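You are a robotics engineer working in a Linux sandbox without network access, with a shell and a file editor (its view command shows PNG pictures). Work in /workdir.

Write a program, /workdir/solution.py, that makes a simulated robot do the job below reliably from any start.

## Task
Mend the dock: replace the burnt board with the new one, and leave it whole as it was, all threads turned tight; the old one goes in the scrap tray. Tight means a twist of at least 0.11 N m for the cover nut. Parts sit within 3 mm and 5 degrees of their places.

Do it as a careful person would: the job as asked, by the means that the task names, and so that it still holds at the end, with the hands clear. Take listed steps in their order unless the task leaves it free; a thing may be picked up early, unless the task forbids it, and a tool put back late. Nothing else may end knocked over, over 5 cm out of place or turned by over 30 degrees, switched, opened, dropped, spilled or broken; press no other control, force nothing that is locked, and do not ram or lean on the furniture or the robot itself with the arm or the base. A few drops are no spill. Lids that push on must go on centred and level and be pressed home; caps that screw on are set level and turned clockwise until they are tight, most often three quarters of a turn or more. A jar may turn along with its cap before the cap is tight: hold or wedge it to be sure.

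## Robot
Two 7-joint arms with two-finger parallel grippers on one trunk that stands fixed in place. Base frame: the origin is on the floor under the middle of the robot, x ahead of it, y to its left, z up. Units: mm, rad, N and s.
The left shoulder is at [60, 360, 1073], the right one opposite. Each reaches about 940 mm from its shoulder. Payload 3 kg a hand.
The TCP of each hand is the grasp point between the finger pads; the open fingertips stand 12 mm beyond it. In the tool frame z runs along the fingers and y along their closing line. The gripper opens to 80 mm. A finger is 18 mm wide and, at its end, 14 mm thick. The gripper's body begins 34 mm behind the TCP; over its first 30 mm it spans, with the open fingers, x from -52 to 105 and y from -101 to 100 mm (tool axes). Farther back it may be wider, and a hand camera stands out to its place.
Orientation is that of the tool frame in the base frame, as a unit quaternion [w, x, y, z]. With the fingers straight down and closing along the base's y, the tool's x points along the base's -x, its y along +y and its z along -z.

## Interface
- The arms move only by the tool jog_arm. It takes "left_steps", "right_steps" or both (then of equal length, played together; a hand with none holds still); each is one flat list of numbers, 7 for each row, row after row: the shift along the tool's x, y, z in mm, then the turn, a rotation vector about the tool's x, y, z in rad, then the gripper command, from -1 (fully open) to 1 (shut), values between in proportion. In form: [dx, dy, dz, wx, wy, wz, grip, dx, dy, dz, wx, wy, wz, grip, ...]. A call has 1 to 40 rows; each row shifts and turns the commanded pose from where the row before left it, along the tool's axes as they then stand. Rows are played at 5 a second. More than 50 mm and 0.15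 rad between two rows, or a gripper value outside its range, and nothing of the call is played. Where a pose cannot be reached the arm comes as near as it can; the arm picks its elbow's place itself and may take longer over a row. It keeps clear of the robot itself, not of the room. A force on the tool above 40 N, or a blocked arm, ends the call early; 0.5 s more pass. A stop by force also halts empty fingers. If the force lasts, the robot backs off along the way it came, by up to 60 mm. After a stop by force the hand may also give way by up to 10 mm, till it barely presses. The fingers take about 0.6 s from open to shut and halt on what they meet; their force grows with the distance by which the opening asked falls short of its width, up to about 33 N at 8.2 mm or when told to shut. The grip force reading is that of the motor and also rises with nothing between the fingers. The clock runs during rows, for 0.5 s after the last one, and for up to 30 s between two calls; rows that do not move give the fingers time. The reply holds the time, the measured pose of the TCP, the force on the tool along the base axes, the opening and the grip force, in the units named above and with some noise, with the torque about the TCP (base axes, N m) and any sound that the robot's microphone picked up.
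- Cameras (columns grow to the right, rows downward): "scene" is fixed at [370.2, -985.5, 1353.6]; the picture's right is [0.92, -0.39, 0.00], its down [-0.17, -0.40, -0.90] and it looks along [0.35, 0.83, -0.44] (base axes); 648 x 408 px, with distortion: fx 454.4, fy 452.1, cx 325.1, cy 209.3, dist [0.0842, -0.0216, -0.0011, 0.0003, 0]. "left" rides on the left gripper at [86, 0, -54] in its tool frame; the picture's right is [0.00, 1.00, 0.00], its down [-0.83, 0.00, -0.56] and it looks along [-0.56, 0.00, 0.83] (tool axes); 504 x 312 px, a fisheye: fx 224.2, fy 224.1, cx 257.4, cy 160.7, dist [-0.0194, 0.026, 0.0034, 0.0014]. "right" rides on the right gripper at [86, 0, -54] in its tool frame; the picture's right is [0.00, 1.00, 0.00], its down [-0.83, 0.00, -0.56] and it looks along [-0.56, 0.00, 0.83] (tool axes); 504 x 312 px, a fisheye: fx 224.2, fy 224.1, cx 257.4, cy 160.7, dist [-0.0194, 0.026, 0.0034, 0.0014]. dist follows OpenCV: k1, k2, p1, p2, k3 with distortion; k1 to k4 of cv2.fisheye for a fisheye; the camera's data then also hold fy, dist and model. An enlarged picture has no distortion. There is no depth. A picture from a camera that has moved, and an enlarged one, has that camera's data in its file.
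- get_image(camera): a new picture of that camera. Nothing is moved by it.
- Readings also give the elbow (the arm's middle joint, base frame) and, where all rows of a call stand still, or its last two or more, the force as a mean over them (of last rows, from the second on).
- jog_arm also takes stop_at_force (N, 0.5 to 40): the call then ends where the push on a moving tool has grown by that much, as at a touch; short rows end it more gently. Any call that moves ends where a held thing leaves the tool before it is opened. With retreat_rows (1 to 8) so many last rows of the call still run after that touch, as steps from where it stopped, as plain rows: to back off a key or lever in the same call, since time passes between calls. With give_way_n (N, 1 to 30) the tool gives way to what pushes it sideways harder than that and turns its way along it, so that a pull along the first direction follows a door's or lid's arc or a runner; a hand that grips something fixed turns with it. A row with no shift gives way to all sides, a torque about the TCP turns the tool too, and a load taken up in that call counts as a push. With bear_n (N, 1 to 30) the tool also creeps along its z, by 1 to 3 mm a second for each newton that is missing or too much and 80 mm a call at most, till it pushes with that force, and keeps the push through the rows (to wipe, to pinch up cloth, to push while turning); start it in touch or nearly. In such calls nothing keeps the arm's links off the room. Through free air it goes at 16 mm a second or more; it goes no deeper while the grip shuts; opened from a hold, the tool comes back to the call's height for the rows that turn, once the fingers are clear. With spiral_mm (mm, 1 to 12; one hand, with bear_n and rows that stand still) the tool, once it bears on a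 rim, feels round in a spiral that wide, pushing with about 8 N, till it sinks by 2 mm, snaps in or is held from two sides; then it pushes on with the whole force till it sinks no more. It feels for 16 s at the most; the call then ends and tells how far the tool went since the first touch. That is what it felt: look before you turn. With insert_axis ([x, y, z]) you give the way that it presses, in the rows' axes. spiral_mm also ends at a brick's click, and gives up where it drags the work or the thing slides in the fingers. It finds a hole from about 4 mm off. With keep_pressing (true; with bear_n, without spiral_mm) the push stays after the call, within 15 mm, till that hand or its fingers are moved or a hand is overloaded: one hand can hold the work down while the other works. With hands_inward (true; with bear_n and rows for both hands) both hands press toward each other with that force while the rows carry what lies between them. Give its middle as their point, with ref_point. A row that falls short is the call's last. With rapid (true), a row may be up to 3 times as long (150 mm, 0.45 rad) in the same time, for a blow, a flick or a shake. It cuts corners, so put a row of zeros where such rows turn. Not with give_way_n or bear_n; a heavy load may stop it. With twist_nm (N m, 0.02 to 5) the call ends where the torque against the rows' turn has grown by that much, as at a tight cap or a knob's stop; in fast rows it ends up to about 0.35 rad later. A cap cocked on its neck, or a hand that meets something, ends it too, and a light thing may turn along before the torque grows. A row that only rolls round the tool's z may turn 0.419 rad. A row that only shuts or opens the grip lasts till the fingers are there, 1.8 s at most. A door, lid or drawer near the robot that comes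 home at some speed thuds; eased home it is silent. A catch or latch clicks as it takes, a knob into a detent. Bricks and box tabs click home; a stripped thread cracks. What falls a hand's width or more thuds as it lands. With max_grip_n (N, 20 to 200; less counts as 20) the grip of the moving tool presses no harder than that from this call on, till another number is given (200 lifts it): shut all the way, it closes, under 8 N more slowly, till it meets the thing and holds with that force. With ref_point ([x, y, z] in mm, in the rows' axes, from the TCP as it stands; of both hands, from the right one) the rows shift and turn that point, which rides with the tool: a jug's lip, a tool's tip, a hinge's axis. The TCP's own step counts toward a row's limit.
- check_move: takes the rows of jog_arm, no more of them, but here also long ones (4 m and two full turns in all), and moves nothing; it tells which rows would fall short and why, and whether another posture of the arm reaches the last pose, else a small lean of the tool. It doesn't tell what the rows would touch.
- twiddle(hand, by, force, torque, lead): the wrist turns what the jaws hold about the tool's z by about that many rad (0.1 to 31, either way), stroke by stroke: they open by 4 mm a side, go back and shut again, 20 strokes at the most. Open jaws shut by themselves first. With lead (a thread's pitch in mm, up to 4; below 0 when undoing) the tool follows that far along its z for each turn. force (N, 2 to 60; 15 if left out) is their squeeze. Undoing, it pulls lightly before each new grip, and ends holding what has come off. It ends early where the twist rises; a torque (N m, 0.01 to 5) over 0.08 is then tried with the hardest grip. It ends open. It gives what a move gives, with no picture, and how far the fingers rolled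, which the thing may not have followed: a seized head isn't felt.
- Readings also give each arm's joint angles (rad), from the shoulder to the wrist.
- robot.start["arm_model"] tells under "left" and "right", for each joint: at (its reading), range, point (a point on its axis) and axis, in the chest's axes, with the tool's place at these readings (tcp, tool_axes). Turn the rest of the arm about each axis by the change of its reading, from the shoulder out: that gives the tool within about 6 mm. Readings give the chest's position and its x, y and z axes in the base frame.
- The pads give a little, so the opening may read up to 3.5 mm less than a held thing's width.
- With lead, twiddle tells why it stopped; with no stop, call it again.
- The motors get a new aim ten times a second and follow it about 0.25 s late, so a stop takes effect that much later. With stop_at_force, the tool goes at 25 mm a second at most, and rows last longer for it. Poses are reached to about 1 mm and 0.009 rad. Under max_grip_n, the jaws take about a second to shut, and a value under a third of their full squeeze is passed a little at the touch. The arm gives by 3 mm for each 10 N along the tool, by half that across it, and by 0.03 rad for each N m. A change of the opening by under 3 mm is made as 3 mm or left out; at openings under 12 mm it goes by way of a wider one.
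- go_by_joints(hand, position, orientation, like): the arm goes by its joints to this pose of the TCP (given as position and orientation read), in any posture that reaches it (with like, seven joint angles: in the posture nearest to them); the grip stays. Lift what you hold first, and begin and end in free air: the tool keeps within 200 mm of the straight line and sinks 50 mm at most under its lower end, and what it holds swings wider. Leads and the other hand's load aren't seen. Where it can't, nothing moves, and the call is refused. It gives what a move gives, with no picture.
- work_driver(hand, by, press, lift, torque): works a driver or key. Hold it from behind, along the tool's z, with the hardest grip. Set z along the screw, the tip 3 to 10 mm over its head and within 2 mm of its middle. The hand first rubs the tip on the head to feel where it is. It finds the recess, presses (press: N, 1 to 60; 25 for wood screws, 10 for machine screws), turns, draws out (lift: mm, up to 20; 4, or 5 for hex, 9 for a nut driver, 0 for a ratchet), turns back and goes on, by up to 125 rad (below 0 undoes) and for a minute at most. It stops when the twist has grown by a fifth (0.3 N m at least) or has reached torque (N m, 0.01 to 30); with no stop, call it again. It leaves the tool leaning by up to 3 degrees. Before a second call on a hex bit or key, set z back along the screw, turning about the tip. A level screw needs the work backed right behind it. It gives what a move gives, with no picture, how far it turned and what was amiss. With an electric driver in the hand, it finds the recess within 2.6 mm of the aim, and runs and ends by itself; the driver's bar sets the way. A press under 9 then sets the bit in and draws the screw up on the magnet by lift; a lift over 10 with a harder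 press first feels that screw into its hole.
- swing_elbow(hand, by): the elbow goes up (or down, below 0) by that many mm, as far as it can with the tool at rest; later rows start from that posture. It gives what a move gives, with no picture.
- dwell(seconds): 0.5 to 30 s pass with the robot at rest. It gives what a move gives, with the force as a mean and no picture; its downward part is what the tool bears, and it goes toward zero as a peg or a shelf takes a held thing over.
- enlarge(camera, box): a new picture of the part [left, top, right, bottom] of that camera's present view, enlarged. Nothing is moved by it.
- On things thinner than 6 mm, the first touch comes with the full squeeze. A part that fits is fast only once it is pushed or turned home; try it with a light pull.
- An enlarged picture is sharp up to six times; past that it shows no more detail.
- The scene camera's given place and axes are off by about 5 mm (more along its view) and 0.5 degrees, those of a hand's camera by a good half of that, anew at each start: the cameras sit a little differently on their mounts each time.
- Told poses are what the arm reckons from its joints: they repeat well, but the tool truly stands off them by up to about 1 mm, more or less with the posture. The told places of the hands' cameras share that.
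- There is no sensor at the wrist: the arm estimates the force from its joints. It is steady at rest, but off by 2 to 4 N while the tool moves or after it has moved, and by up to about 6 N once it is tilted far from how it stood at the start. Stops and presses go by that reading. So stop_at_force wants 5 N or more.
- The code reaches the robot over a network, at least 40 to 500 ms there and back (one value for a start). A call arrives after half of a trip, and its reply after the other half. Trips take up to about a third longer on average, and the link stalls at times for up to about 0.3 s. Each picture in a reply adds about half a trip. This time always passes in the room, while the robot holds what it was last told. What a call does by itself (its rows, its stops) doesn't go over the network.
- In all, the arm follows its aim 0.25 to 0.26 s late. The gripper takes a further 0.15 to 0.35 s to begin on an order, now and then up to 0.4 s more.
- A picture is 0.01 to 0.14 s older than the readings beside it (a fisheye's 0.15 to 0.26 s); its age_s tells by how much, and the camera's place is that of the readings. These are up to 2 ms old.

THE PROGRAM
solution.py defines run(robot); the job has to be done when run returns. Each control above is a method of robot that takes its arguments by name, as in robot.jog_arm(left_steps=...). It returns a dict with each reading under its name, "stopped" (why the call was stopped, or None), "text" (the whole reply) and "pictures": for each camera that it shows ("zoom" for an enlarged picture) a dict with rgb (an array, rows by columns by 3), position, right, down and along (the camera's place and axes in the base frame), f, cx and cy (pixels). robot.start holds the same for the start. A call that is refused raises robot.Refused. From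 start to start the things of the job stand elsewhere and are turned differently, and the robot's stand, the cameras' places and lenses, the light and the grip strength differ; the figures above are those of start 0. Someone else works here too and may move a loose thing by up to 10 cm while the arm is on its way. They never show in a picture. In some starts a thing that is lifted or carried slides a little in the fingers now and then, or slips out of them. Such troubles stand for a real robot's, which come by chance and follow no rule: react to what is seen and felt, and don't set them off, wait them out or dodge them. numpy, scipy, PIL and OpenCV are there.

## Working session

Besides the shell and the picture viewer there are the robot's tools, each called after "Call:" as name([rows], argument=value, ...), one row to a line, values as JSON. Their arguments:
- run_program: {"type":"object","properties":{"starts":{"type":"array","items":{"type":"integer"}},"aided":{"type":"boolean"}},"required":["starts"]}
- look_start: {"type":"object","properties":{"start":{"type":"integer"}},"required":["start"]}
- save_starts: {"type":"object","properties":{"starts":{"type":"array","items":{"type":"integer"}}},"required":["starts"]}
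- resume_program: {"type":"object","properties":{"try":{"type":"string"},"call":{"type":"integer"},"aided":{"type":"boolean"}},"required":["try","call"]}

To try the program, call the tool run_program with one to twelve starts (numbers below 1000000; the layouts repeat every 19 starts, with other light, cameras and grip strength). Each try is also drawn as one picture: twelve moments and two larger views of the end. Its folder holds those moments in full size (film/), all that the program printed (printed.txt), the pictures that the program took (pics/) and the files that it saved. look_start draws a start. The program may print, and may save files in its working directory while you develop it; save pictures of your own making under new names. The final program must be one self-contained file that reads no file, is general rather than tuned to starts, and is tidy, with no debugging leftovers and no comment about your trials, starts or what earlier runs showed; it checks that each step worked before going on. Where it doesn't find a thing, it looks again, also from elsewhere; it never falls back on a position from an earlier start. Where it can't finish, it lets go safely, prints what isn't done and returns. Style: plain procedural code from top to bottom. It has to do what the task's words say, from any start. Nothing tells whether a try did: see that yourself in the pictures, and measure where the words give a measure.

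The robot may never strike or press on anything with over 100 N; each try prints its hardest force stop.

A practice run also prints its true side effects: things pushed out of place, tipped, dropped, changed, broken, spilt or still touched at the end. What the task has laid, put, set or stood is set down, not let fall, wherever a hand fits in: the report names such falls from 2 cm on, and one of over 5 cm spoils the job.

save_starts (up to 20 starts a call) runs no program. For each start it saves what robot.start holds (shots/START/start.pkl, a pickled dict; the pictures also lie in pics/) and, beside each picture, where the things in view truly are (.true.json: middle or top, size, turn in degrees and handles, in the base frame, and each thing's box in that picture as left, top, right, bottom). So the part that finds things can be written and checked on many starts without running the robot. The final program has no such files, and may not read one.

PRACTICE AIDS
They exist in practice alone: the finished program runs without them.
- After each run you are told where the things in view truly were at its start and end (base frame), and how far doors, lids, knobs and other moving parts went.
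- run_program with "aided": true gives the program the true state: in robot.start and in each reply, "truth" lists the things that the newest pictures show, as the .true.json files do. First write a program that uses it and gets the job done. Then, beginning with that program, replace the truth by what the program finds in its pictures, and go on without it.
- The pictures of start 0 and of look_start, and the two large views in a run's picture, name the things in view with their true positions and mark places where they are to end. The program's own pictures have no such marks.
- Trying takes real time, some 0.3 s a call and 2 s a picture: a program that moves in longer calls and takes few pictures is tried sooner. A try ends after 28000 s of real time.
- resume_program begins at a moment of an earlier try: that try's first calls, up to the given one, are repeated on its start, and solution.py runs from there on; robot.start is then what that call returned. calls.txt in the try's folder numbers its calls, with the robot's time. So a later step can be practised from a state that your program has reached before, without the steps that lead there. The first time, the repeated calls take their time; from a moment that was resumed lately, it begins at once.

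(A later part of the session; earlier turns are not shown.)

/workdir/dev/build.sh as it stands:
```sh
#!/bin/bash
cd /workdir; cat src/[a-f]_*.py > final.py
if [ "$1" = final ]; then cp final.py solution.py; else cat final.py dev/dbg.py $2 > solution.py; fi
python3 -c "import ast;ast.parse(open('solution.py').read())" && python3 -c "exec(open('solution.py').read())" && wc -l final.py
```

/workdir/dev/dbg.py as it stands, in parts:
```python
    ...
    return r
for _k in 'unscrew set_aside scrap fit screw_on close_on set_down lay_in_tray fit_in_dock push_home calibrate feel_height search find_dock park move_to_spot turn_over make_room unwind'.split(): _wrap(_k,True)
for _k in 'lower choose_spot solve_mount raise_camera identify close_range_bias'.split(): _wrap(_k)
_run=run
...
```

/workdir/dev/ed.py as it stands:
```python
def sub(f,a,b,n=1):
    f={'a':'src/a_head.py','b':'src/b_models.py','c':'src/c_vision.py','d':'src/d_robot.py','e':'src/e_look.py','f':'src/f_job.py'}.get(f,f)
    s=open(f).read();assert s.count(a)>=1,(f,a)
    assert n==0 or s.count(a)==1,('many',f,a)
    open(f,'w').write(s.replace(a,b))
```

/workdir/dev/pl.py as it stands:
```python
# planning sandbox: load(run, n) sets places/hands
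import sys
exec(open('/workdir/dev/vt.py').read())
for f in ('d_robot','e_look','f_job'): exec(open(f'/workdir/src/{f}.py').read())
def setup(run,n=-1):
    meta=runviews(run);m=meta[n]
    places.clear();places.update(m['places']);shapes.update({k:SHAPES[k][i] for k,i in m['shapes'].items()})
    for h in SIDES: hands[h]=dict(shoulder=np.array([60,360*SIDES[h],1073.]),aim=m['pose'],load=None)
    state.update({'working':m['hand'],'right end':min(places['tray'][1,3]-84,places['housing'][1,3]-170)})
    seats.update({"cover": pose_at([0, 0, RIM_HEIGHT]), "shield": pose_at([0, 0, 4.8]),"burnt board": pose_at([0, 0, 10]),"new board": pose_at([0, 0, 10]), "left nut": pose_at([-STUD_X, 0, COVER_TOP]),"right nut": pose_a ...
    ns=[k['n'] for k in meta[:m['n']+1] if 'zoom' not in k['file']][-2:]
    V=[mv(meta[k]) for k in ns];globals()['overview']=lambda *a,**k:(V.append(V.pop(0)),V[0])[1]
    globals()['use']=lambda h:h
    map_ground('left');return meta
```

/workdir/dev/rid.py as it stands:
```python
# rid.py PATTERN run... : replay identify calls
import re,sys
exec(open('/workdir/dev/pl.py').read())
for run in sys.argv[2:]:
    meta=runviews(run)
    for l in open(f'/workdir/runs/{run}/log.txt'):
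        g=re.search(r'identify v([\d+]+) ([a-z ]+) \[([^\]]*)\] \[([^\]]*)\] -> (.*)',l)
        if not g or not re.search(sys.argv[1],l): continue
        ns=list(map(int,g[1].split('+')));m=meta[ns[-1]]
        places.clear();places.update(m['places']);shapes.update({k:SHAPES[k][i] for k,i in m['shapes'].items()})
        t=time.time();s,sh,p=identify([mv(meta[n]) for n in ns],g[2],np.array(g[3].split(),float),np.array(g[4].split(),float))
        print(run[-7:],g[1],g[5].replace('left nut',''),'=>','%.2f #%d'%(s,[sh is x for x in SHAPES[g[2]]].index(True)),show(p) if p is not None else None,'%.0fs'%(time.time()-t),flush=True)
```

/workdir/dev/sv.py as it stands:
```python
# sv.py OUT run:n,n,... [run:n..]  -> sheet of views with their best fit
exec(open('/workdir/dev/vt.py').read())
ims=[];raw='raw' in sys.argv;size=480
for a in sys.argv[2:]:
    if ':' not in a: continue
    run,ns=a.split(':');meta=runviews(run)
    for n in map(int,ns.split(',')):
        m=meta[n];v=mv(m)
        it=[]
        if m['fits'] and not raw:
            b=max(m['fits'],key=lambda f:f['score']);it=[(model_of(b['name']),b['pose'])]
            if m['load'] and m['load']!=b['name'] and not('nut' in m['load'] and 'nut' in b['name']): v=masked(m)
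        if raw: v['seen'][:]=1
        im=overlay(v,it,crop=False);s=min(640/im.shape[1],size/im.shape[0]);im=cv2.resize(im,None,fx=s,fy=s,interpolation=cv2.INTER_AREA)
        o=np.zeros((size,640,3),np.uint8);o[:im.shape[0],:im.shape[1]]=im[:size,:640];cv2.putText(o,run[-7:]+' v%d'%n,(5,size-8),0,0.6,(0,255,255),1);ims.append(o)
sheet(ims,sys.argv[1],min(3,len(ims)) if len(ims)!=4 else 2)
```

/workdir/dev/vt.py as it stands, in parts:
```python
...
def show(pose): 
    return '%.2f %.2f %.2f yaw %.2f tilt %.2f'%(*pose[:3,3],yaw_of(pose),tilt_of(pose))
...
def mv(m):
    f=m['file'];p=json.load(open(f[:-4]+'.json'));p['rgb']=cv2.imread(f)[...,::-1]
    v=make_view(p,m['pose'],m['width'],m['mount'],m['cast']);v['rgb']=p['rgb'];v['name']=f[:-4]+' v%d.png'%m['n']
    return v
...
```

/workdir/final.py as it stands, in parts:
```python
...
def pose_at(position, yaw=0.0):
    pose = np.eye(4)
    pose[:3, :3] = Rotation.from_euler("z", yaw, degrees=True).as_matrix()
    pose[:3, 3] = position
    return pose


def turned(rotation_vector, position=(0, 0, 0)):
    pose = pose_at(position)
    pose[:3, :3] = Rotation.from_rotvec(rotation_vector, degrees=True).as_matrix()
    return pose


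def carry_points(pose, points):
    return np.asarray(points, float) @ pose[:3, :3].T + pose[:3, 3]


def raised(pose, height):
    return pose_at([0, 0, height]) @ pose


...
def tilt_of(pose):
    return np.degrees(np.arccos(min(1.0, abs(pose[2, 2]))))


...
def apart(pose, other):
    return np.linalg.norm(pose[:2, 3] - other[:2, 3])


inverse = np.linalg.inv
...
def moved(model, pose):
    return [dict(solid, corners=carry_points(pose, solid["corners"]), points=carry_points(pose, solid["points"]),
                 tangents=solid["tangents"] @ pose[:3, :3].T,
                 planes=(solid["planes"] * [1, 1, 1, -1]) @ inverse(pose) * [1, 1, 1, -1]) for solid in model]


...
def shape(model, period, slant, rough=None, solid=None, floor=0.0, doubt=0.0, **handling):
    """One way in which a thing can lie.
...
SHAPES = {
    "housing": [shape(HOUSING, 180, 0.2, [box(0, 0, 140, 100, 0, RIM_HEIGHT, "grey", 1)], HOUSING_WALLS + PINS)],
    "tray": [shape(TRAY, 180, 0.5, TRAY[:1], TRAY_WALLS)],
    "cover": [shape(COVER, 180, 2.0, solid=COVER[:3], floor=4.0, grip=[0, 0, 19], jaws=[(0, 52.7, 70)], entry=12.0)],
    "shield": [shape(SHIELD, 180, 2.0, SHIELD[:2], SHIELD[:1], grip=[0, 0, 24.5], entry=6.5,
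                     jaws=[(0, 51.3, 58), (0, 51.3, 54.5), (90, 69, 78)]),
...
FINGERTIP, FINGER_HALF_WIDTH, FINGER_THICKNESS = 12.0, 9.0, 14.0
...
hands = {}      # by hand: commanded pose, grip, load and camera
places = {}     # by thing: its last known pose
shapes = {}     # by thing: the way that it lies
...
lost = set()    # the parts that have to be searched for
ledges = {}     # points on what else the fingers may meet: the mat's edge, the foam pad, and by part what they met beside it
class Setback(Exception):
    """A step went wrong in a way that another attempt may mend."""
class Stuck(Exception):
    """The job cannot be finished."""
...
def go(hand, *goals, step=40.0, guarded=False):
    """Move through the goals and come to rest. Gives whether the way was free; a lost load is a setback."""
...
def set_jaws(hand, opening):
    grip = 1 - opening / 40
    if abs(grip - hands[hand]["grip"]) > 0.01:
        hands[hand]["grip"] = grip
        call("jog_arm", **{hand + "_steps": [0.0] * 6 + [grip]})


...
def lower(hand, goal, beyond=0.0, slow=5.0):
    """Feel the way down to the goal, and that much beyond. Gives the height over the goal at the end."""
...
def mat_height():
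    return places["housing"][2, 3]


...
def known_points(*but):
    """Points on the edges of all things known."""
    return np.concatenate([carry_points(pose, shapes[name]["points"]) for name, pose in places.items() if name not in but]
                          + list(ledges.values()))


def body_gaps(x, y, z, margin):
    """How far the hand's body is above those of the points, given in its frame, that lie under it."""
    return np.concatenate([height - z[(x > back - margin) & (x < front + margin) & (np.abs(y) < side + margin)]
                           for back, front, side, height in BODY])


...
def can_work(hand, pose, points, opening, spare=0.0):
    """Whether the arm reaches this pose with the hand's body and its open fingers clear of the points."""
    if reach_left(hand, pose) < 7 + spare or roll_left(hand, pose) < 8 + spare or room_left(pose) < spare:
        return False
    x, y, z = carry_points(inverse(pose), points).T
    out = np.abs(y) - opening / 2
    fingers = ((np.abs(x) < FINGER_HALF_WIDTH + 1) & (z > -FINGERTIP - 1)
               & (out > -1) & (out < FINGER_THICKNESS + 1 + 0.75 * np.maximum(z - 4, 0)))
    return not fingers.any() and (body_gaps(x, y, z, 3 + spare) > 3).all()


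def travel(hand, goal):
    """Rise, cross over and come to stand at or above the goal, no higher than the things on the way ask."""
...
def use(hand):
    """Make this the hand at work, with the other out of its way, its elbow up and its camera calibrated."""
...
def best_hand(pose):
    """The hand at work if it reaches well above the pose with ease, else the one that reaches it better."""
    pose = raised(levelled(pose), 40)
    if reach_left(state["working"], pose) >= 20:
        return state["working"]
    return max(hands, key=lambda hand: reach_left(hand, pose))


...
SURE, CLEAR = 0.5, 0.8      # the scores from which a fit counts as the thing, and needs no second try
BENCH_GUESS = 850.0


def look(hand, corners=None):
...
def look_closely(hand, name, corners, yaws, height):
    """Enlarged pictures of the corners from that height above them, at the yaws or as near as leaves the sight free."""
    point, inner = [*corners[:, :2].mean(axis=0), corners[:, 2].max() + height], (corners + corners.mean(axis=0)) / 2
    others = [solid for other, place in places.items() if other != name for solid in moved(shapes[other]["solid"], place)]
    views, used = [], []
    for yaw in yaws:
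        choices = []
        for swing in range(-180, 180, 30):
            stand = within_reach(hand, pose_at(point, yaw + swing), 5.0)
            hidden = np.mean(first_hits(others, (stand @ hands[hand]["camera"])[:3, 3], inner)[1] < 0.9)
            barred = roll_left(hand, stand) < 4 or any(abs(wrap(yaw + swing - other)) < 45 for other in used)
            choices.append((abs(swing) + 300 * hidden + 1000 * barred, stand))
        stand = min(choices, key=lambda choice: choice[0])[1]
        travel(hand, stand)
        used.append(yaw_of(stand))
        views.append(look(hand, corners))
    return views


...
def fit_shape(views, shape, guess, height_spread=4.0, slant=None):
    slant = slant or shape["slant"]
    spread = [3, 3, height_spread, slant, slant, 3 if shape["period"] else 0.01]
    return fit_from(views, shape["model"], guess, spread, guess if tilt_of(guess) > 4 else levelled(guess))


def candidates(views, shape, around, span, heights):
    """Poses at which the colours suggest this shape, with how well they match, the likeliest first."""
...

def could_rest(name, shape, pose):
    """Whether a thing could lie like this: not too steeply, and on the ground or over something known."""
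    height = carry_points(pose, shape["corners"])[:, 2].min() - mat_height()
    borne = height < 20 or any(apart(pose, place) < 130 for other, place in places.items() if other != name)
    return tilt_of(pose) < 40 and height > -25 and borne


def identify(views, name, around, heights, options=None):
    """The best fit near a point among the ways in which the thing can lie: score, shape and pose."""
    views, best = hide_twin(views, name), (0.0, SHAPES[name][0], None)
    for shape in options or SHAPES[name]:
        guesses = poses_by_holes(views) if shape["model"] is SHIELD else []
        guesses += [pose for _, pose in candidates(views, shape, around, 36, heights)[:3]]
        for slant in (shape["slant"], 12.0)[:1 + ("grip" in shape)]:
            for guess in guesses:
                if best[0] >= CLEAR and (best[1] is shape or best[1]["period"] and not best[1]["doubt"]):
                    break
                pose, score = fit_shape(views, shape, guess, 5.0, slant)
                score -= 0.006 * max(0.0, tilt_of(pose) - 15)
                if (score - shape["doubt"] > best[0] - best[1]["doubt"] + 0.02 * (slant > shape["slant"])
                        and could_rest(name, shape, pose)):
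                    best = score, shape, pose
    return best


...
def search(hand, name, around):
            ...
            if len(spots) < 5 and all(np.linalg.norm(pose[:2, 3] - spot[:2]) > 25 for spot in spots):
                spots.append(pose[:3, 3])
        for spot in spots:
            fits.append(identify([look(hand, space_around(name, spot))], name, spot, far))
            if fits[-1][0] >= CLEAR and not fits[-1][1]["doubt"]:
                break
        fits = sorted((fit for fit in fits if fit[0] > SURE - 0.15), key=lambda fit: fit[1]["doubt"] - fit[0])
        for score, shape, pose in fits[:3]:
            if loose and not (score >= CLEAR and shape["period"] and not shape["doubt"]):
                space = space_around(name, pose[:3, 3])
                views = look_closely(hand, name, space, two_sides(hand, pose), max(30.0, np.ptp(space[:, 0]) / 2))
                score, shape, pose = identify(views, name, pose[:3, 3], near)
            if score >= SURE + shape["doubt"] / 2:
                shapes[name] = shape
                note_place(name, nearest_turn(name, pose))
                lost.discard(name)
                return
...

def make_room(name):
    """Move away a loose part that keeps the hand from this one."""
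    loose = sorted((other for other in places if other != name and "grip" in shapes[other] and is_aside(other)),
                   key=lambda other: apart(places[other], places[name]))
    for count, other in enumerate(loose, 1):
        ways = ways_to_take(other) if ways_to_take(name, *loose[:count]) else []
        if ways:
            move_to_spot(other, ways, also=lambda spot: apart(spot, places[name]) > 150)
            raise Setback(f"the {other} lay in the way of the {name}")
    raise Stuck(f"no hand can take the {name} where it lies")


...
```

```bash
cd /workdir && cat > /tmp/e5.py <<'EOF'
exec(open('dev/ed.py').read())
sub('e', '''    """Whether a thing could lie like this: not too steeply, and on the ground or over something known."""
    height = carry_points(pose, shape["corners"])[:, 2].min() - mat_height()
    borne = height < 20 or any(apart(pose, place) < 130 for other, place in places.items() if other != name)
    return tilt_of(pose) < 40 and height > -25 and borne
''', '''    """Whether a thing could lie like this: not too steeply, and on the ground or over something known."""
    height = carry_points(pose, shape["corners"])[:, 2].min() - mat_height()
    borne = height < 20 or any(apart(pose, place) < 130 for other, place in places.items() if other != name)
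    return tilt_of(pose) < (78 if is_distinct(shape) else 40) and height > -25 and borne
''')
sub('e', '''def could_rest(''', '''def is_distinct(shape):
    """Whether the shape shows so many details that nothing else is taken for it."""
    return shape["period"] and not shape["doubt"]


def could_rest(''')
sub('e', '''        for slant in (shape["slant"], 12.0)[:1 + ("grip" in shape)]:
            for guess in guesses:
                if best[0] >= CLEAR and (best[1] is shape or best[1]["period"] and not best[1]["doubt"]):
                    break
                pose, score = fit_shape(views, shape, guess, 5.0, slant)
                score -= 0.006 * max(0.0, tilt_of(pose) - 15)
''', '''        for slant in (shape["slant"], 12.0)[:1 + ("grip" in shape)]:
            for guess in guesses:
                if best[0] >= CLEAR and (best[1] is shape or is_distinct(best[1])):
                    break
                pose, score = fit_shape(views, shape, guess, 5.0, slant)
                score -= 0.006 * np.clip(tilt_of(pose) - 15, 0, 25)
''')
sub('e', '''if loose and not (score >= CLEAR and shape["period"] and not shape["doubt"]):''', '''if loose and not (score >= CLEAR and is_distinct(shape)):''')
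sub('e', '''    others = [solid for other, place in places.items() if other != name for solid in moved(shapes[other]["solid"], place)]
    views, used = [], []
''', '''    others, views, used = known_solids(name), [], []
''')
sub('d', '''def body_gaps(''', '''def known_solids(but):
    return [solid for name, pose in places.items() if name != but for solid in moved(shapes[name]["solid"], pose)]


def body_gaps(''')
sub('f', '''def make_room(name):
    """Move away a loose part that keeps the hand from this one."""
''', '''def plan_nudge(hand, name):
    """The start and the end of the push with the shut fingers that gives the part the most room, or None."""
    own, points = carry_points(places[name], shapes[name]["points"]), known_points(name)
    low, tips, pushes = own[:, 2].min(), own[:, 2].max() - 8, []
    walls = [solid["planes"] for solid in known_solids(name) if solid["corners"][:, 2].max() > low + 3]
    for yaw in range(0, 360, 15):
        ahead = pose_at([*own[:, :2].mean(axis=0), tips + FINGERTIP], yaw)
        gaps = []
        for length in range(0, 61, 5):
            there = own + length * ahead[:3, 0]
            gaps.append(min((there @ planes[:, :3].T - planes[:, 3]).max(axis=1).min() for planes in walls))
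            x, y, _ = carry_points(inverse(places["housing"]), there.mean(axis=0))
            if gaps[-1] < min(gaps[0], 2.0) - 1.0 or (low > mat_height() + 30 and (abs(x) > 62 or abs(y) > 42)):
                break
            if length >= 15:
                pushes.append((min(gaps[-1], 20) - length / 10, length, ahead))
    for _, length, ahead in sorted(pushes, key=lambda push: -push[0]):
        x, y, z = carry_points(inverse(ahead), own).T
        for side in (0, -4, 4, -8, 8, -16, 16):
            for turn in (0, 180, 90, -90):
                along, across = np.roll([FINGER_HALF_WIDTH, FINGER_THICKNESS], turn % 180 // 90)
                if not ((np.abs(y - side) < across - 3) & (z > 2 - FINGERTIP)).any():
                    continue
                back = x[(np.abs(y - side) < across + 2) & (z > -2 - FINGERTIP)].min() - along
                way = [ahead @ pose_at([back + step, side, 0], turn) for step in np.linspace(-3, length, 8)]
                if all(can_work(hand, pose, points, 2.0) for pose in way):
                    return way[0], way[-1]
    return None


def nudge(name):
    """Push a part that cannot be taken away from what it lies against."""
    ledges.pop(name, None)
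    hand = use(best_hand(places[name]))
    push = plan_nudge(hand, name)
    if push is None:
        raise Stuck(f"no hand can take the {name} where it lies")
    set_jaws(hand, 0)
    travel(hand, raised(push[0], 20))
    if lower(hand, push[0]) < 3:
        go(hand, push[1], step=3.0, guarded=True)
    go(hand, raised(hands[hand]["aim"], 40), step=10.0)
    lost.add(name)
    raise Setback(f"the {name} had to be nudged free")


def make_room(name):
    """Move away a loose part that keeps the hand from this one; failing that, nudge this one."""
''')
sub('f', '''            raise Setback(f"the {other} lay in the way of the {name}")
    raise Stuck(f"no hand can take the {name} where it lies")
''', '''            raise Setback(f"the {other} lay in the way of the {name}")
    nudge(name)
''')
EOF
python3 /tmp/e5.py; export OMP_NUM_THREADS=1
cat > /tmp/t1.py <<'EOF'
exec(open('/workdir/dev/pl.py').read())
for run,name,pose,k in (('026_start23','left nut',None,None),('026_start17','right nut',pose_at([647.1,69.2,858.5],-71),2)):
    setup(run)
    if pose is not None: places[name]=pose;shapes[name]=SHAPES[name][k]
    t=time.time();p=plan_nudge('left',name);print(run,show(places[name]),[show(x) for x in p] if p else p,time.time()-t)
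EOF
python3 /tmp/t1.py & python3 dev/rid.py 'v(72|83|87\+88|89\+90|95|109\+110|133\+134|118|131) ' 026_start20; wait
```

```text
026_start23 758.88 222.17 897.72 yaw 127.95 tilt 0.55 ['757.96 195.83 920.38 yaw 180.00 tilt 0.00', '757.96 233.83 920.38 yaw 180.00 tilt 0.00'] 0.015690088272094727
026_start17 647.10 69.20 858.50 yaw -71.00 tilt 0.00 ['673.92 71.39 880.58 yaw -90.00 tilt 0.00', '615.92 71.39 880.58 yaw -90.00 tilt 0.00'] 0.11373615264892578
start20 72 (0.35, shield, [584.4 246.2 878.8 y76.8 t9.3]) => 0.70 #0 604.32 235.13 885.05 yaw 71.67 tilt 65.83 3s
start20 83 (0.70, shield#2, [582.7 243.8 866.8 y161.6 t25.6]) => 0.70 #2 582.67 243.86 866.79 yaw 161.58 tilt 25.59 3s
start20 87+88 (0.29, shield, [594.2 240.3 875.3 y73.2 t5.3]) => 0.65 #0 604.72 235.41 882.16 yaw 72.02 tilt 64.97 6s
start20 89+90 (0.28, shield, [594.4 239.4 875.0 y72.1 t5.2]) => 0.28 #0 594.41 239.38 875.02 yaw 72.01 tilt 5.17 5s
start20 95 (0.65, shield#2, [583.0 242.0 864.0 y161.6 t24.8]) => 0.65 #0 605.09 235.21 883.08 yaw 71.56 tilt 65.27 3s
start20 109+110 (0.28, shield, [594.7 239.8 874.9 y72.9 t5.5]) => 0.64 #0 604.90 235.23 881.99 yaw 71.96 tilt 64.92 7s
start20 118 (0.26, shield, [586.9 246.5 874.8 y162.5 t2.2]) => 0.26 #0 586.86 246.57 874.84 yaw 162.61 tilt 2.23 3s
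start20 131 (0.69, shield#1, [597.5 245.5 855.0 y157.4 t21.3]) => 0.68 #1 597.43 245.53 854.86 yaw 157.40 tilt 21.30 3s
start20 133+134 (0.53, shield#2, [583.2 242.2 864.2 y161.3 t24.2]) => 0.61 #0 604.65 235.19 882.18 yaw 71.95 tilt 64.87 6s
```

```bash
cd /workdir && cat > /tmp/e6.py <<'EOF'
exec(open('dev/ed.py').read())
sub('d', '''    out = np.abs(y) - opening / 2
    fingers = ((np.abs(x) < FINGER_HALF_WIDTH + 1) & (z > -FINGERTIP - 1)
               & (out > -1) & (out < FINGER_THICKNESS + 1 + 0.75 * np.maximum(z - 4, 0)))
''', '''    out, margin = np.abs(y) - opening / 2, 1 + spare / 4
    fingers = ((np.abs(x) < FINGER_HALF_WIDTH + margin) & (z > -FINGERTIP - 1)
               & (out > -1) & (out < FINGER_THICKNESS + margin + 0.75 * np.maximum(z - 4, 0)))
''')
sub('f', '''can_work(hand, pose, points, 2.0) for pose in way''', '''can_work(hand, pose, points, 0.0, 6.0) for pose in way''')
EOF
python3 /tmp/e6.py; export OMP_NUM_THREADS=1; python3 /tmp/t1.py; grep -A22 "DROP ('burnt" runs/023_start22/log.txt | cut -c1-170
```

```text
026_start23 758.88 222.17 897.72 yaw 127.95 tilt 0.55 ['753.96 195.83 920.38 yaw 180.00 tilt 0.00', '753.96 233.83 920.38 yaw 180.00 tilt 0.00'] 0.016310930252075195
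026_start17 647.10 69.20 858.50 yaw -71.00 tilt 0.00 ['673.92 75.39 880.58 yaw -90.00 tilt 0.00', '615.92 75.39 880.58 yaw -90.00 tilt 0.00'] 0.10847783088684082
DROP ('burnt board', ('scrap', 'burnt board')) row 7 at 737.8 61.9 931.7 y-87.0 t0.3 c204
 759.9   TRUTH [{'centre': [743.0, 97.0, 893.0], 'yaw': -83.0, 'tilt': 63}]
Setback: the burnt board slipped out of the fingers.
 761.7 > search left burnt board [737.92  59.27 858.71] c206 q3=0.02
 767.3  identify v68 burnt board [861.92 105.27 870.71] [855.71 870.71 894.71] -> (0.43, burnt board#1, [860.9 105.9 868.7 y107.3 t31.8])
 776.9  identify v69+70 burnt board [860.89 105.88 868.66] [850.71 858.71 866.71 874.71 885.71 897.71] -> (0.32, burnt board#1, [869.8 117.5 898.1 y5.9 t1.4])
 782.0  identify v72 burnt board [761.92  59.27 855.71] [855.71 870.71 894.71] -> (0.42, burnt board, [743.8 89.5 889.4 y-87.2 t10.4])
 782.0  identify v73 burnt board [757.92  85.27 894.71] [855.71 870.71 894.71] -> (0.41, burnt board, [743.8 89.1 888.5 y-87.5 t11.1])
 793.0  identify v74+75 burnt board [743.76  89.54 889.42] [850.71 858.71 866.71 874.71 885.71 897.71] -> (0.34, burnt board#1, [757.4 83.6 886.1 y83.3 t12.6])
 800.9  identify v76+77 burnt board [743.79  89.06 888.47] [850.71 858.71 866.71 874.71 885.71 897.71] -> (0.34, burnt board#1, [757.3 84.0 886.6 y83.7 t13.3])
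 807.2  identify v79 burnt board [927.92 113.27 870.71] [855.71 870.71 894.71] -> (0.52, burnt board#1, [952.2 120.0 853.9 y-2.0 t7.1])
 807.2  identify v80 burnt board [957.92 119.27 855.71] [855.71 870.71 894.71] -> (0.52, burnt board#1, [954.0 120.4 852.6 y-1.8 t6.9])
 807.2  identify v81 burnt board [899.92 107.27 894.71] [855.71 870.71 894.71] -> (0.33, burnt board#1, [938.0 116.5 873.7 y166.3 t9.4])
 818.7  identify v82+83 burnt board [953.99 120.36 852.58] [850.71 858.71 866.71 874.71 885.71 897.71] -> (0.51, burnt board#1, [947.1 82.7 860.3 y179.1 t6.6])
 826.6  identify v84+85 burnt board [952.23 119.95 853.95] [850.71 858.71 866.71 874.71 885.71 897.71] -> (0.50, burnt board#1, [947.5 83.1 860.2 y-0.5 t6.2])
 831.7  identify v87 burnt board [753.98  95.56 870.71] [855.71 870.71 894.71] -> (0.33, burnt board, [751.2 95.8 878.5 y-47.7 t3.0])
 831.7  identify v88 burnt board [707.98 377.56 894.71] [855.71 870.71 894.71] -> (0.58, burnt board#1, [689.4 412.4 875.8 y9.1 t7.3])
 831.7  identify v89 burnt board [699.98 429.56 855.71] [855.71 870.71 894.71] -> (0.56, burnt board#1, [692.1 416.2 871.3 y8.0 t5.0])
 831.7  identify v90 burnt board [747.98 433.56 855.71] [855.71 870.71 894.71] -> (0.58, burnt board#1, [733.2 414.2 877.3 y10.3 t6.6])
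 831.7  identify v91 burnt board [703.98 403.56 870.71] [855.71 870.71 894.71] -> (0.57, burnt board#1, [730.7 408.5 880.6 y10.9 t7.6])
 847.4  identify v92+93 burnt board [733.19 414.25 877.29] [850.71 858.71 866.71 874.71 885.71 897.71] -> (0.53, burnt board#1, [764.0 454.3 838.8 y-174.4 t0.1])
 855.7  identify v94+95 burnt board [689.39 412.43 875.8 ] [850.71 858.71 866.71 874.71 885.71 897.71] -> (0.40, burnt board#1, [700.9 449.1 853.4 y5.9 t6.7])
 863.7  identify v96+97 burnt board [730.68 408.52 880.61] [850.71 858.71 866.71 874.71 885.71 897.71] -> (0.58, burnt board#1, [764.1 454.4 839.2 y5.7 t2.0])
```

```bash
cd /workdir && cat > /tmp/t2.py <<'EOF'
exec(open('/workdir/dev/pl.py').read())
run='023_start22';meta=setup(run);name='burnt board';shape=SHAPES[name][0]
for ns,around in (([72],[761.9,59.3,855]),([73],[757.9,85.3,894]),([74,75],[743.8,89.5,889]),([87],[754,95.6,870])):
    views=[mv(meta[n]) for n in ns];t=time.time()
    gs=[p for _,p in candidates(views,shape,np.array(around),36,[855.7,870.7,894.7] if len(ns)==1 else [850.7,858.7,866.7,874.7,885.7,897.7])[:3]]
    res=[]
    for i,g in enumerate(gs):
        for lean in ([45,0,0],[-45,0,0],[0,45,0],[0,-45,0]):
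            g2=g@pose_at([0,0,8])@turned(lean)@pose_at([0,0,-8])
            p,s=fit_shape(views,shape,g2,8.0,14.0);res.append((s,i,lean,show(p)))
    print(ns,[show(g) for g in gs]);[print('   %.2f'%r[0],*r[1:]) for r in sorted(res,key=lambda r:-r[0])[:3]];print(time.time()-t)
EOF
export OMP_NUM_THREADS=1; python3 /tmp/t2.py; python3 dev/sv.py /tmp/m/a.png raw 023_start22:72,74,75
```

```text
[72] ['743.90 85.30 870.70 yaw -90.00 tilt 0.00', '743.90 95.30 894.70 yaw -85.00 tilt 0.00', '743.90 89.30 894.70 yaw 100.00 tilt 0.00']
   0.86 1 [0, -45, 0] 744.44 90.34 890.86 yaw -84.31 tilt 62.58
   0.86 0 [0, -45, 0] 744.44 90.33 890.83 yaw -84.32 tilt 62.57
   0.45 2 [0, 45, 0] 744.54 89.19 892.53 yaw 95.56 tilt 70.44
1.9101519584655762
[73] ['743.90 85.30 870.70 yaw -90.00 tilt 0.00', '743.90 97.30 894.70 yaw -85.00 tilt 0.00', '745.90 81.30 855.70 yaw -75.00 tilt 0.00']
   0.85 2 [0, -45, 0] 744.44 90.31 890.70 yaw -84.32 tilt 62.55
   0.85 0 [0, -45, 0] 744.44 90.32 890.73 yaw -84.32 tilt 62.56
   0.85 1 [0, -45, 0] 744.44 90.34 890.76 yaw -84.33 tilt 62.57
1.5280873775482178
[74, 75] []
0.7953250408172607
[87] ['756.00 95.60 870.70 yaw -45.00 tilt 0.00']
   0.37 0 [-45, 0, 0] 749.89 94.65 876.51 yaw -49.44 tilt 15.58
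   0.34 0 [0, 45, 0] 746.31 102.01 873.39 yaw -38.26 tilt 20.80
   0.34 0 [0, -45, 0] 753.58 90.74 876.17 yaw -60.07 tilt 27.09
0.8060150146484375
```

View /tmp/m/a.png

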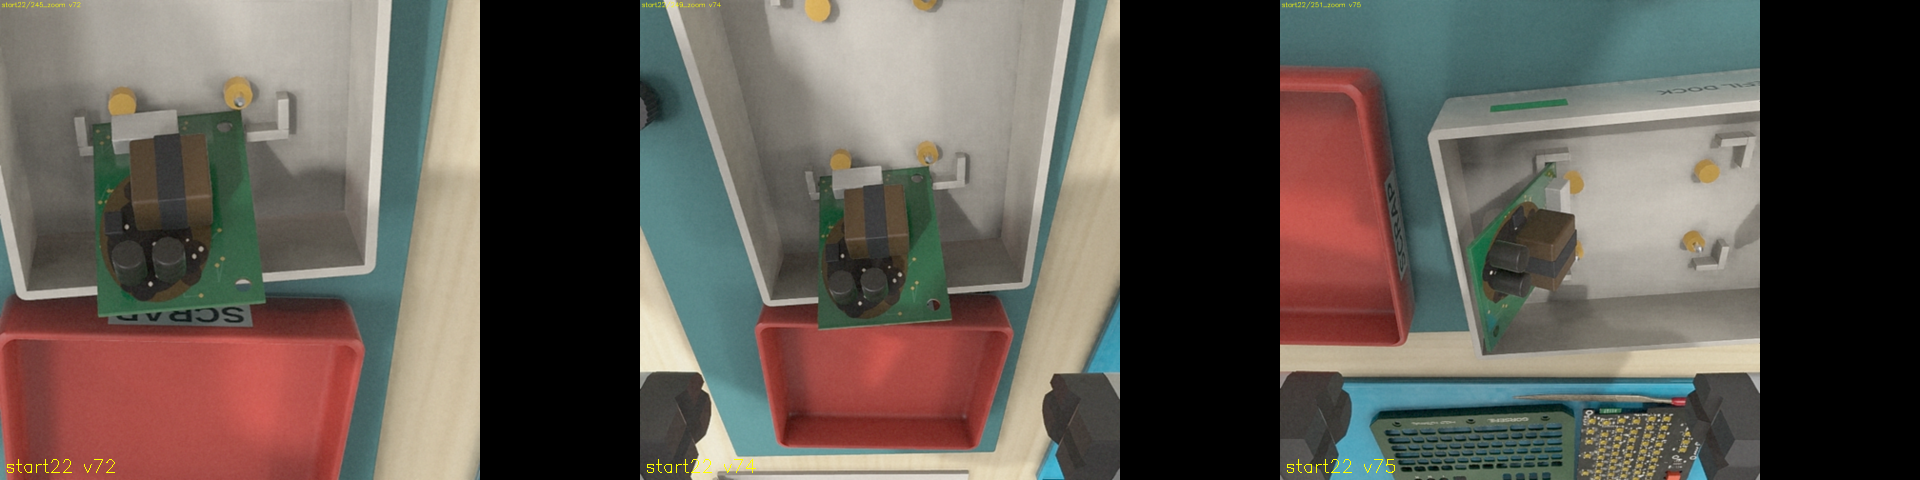

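```bash
cd /workdir && cat > /tmp/e7.py <<'EOF'
exec(open('dev/ed.py').read())
sub('e', '''        for slant in (shape["slant"], 12.0)[:1 + ("grip" in shape)]:
            for guess in guesses:
                if best[0] >= CLEAR and (best[1] is shape or is_distinct(best[1])):
                    break
                pose, score = fit_shape(views, shape, guess, 5.0, slant)
                score -= 0.006 * np.clip(tilt_of(pose) - 15, 0, 25)
                if (score - shape["doubt"] > best[0] - best[1]["doubt"] + 0.02 * (slant > shape["slant"])
                        and could_rest(name, shape, pose)):
                    best = score, shape, pose
''', '''        starts = [(guess, shape["slant"]) for guess in guesses]
        if "grip" in shape:
            starts += [(guess, 12.0) for guess in guesses]
            starts += [(guess @ lean, 14.0) for guess in guesses[:2] for lean in STEEP_LEANS if is_distinct(shape)]
        for guess, slant in starts:
            if best[0] >= CLEAR and (best[1] is shape or is_distinct(best[1])) or best[0] >= SURE + 0.1 and slant > 12:
                break
            pose, score = fit_shape(views, shape, guess, 5.0 if slant <= 12 else 8.0, slant)
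            if score < CLEAR or not is_distinct(shape):
                score -= 0.006 * np.clip(tilt_of(pose) - 15, 0, 25)
            if (score - shape["doubt"] > best[0] - best[1]["doubt"] + 0.02 * (slant > shape["slant"])
                    and could_rest(name, shape, pose)):
                best = score, shape, pose
''')
sub('e', '''BENCH_GUESS = 850.0
''', '''BENCH_GUESS = 850.0
STEEP_LEANS = [turned(lean, [0, 0, 8]) @ pose_at([0, 0, -8]) for lean in ([45, 0, 0], [-45, 0, 0], [0, 45, 0], [0, -45, 0])]
''')
EOF
python3 /tmp/e7.py; export OMP_NUM_THREADS=1; python3 dev/rid.py 'v(68|72|73|79|88|87) ' 023_start22 &  python3 dev/rid.py 'v(68|69|72|83|87\+88|89\+90|95|118|131) ' 026_start20; wait
```

```text
start22 68 (0.43, burnt board#1, [860.9 105.9 868.7 y107.3 t31.8]) => 0.43 #1 861.12 105.71 868.47 yaw 107.50 tilt 31.76 1s
start22 72 (0.42, burnt board, [743.8 89.5 889.4 y-87.2 t10.4]) => 0.86 #0 744.44 90.32 890.82 yaw -84.31 tilt 62.57 2s
start20 68 (0.55, shield#2, [662.8 176.0 864.1 y173.2 t36.3]) => 0.55 #2 662.40 176.07 864.49 yaw 173.19 tilt 36.27 5s
start22 73 (0.41, burnt board, [743.8 89.1 888.5 y-87.5 t11.1]) => 0.85 #0 744.44 90.33 890.74 yaw -84.32 tilt 62.57 2s
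start22 79 (0.52, burnt board#1, [952.2 120.0 853.9 y-2.0 t7.1]) => 0.52 #1 949.38 119.27 856.26 yaw -2.82 tilt 7.68 1s
start22 87 (0.33, burnt board, [751.2 95.8 878.5 y-47.7 t3.0]) => 0.35 #0 751.10 95.91 877.09 yaw -46.99 tilt 4.09 2s
start22 88 (0.58, burnt board#1, [689.4 412.4 875.8 y9.1 t7.3]) => 0.57 #1 689.15 412.63 875.91 yaw 9.27 tilt 7.87 1s
start20 69 (0.81, shield#3, [674.4 307.0 890.6 y-174.9 t6.3]) => 0.81 #3 671.97 306.53 891.97 yaw 5.24 tilt 6.58 5s
start20 72 (0.35, shield, [584.4 246.2 878.8 y76.8 t9.3]) => 0.85 #0 604.32 235.13 885.05 yaw 71.67 tilt 65.83 1s
start20 83 (0.70, shield#2, [582.7 243.8 866.8 y161.6 t25.6]) => 0.70 #2 582.67 243.86 866.79 yaw 161.58 tilt 25.59 6s
start20 87+88 (0.29, shield, [594.2 240.3 875.3 y73.2 t5.3]) => 0.65 #0 604.72 235.41 882.16 yaw 72.02 tilt 64.97 7s
start20 89+90 (0.28, shield, [594.4 239.4 875.0 y72.1 t5.2]) => 0.28 #0 594.41 239.38 875.02 yaw 72.01 tilt 5.17 11s
start20 95 (0.65, shield#2, [583.0 242.0 864.0 y161.6 t24.8]) => 0.65 #0 605.09 235.21 883.08 yaw 71.56 tilt 65.27 4s
start20 118 (0.26, shield, [586.9 246.5 874.8 y162.5 t2.2]) => 0.41 #0 609.25 243.74 892.69 yaw 161.55 tilt 65.52 6s
start20 131 (0.69, shield#1, [597.5 245.5 855.0 y157.4 t21.3]) => 0.69 #1 597.40 245.54 854.82 yaw 157.40 tilt 21.28 5s
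```

```bash
cd /workdir && sed -i "s/make_room unwind'/make_room nudge unwind'/; s/'lower choose_spot solve_mount/'lower plan_nudge choose_spot solve_mount/" dev/dbg.py && dev/build.sh dbg dev/drop.py
```

```text
1871 final.py
```

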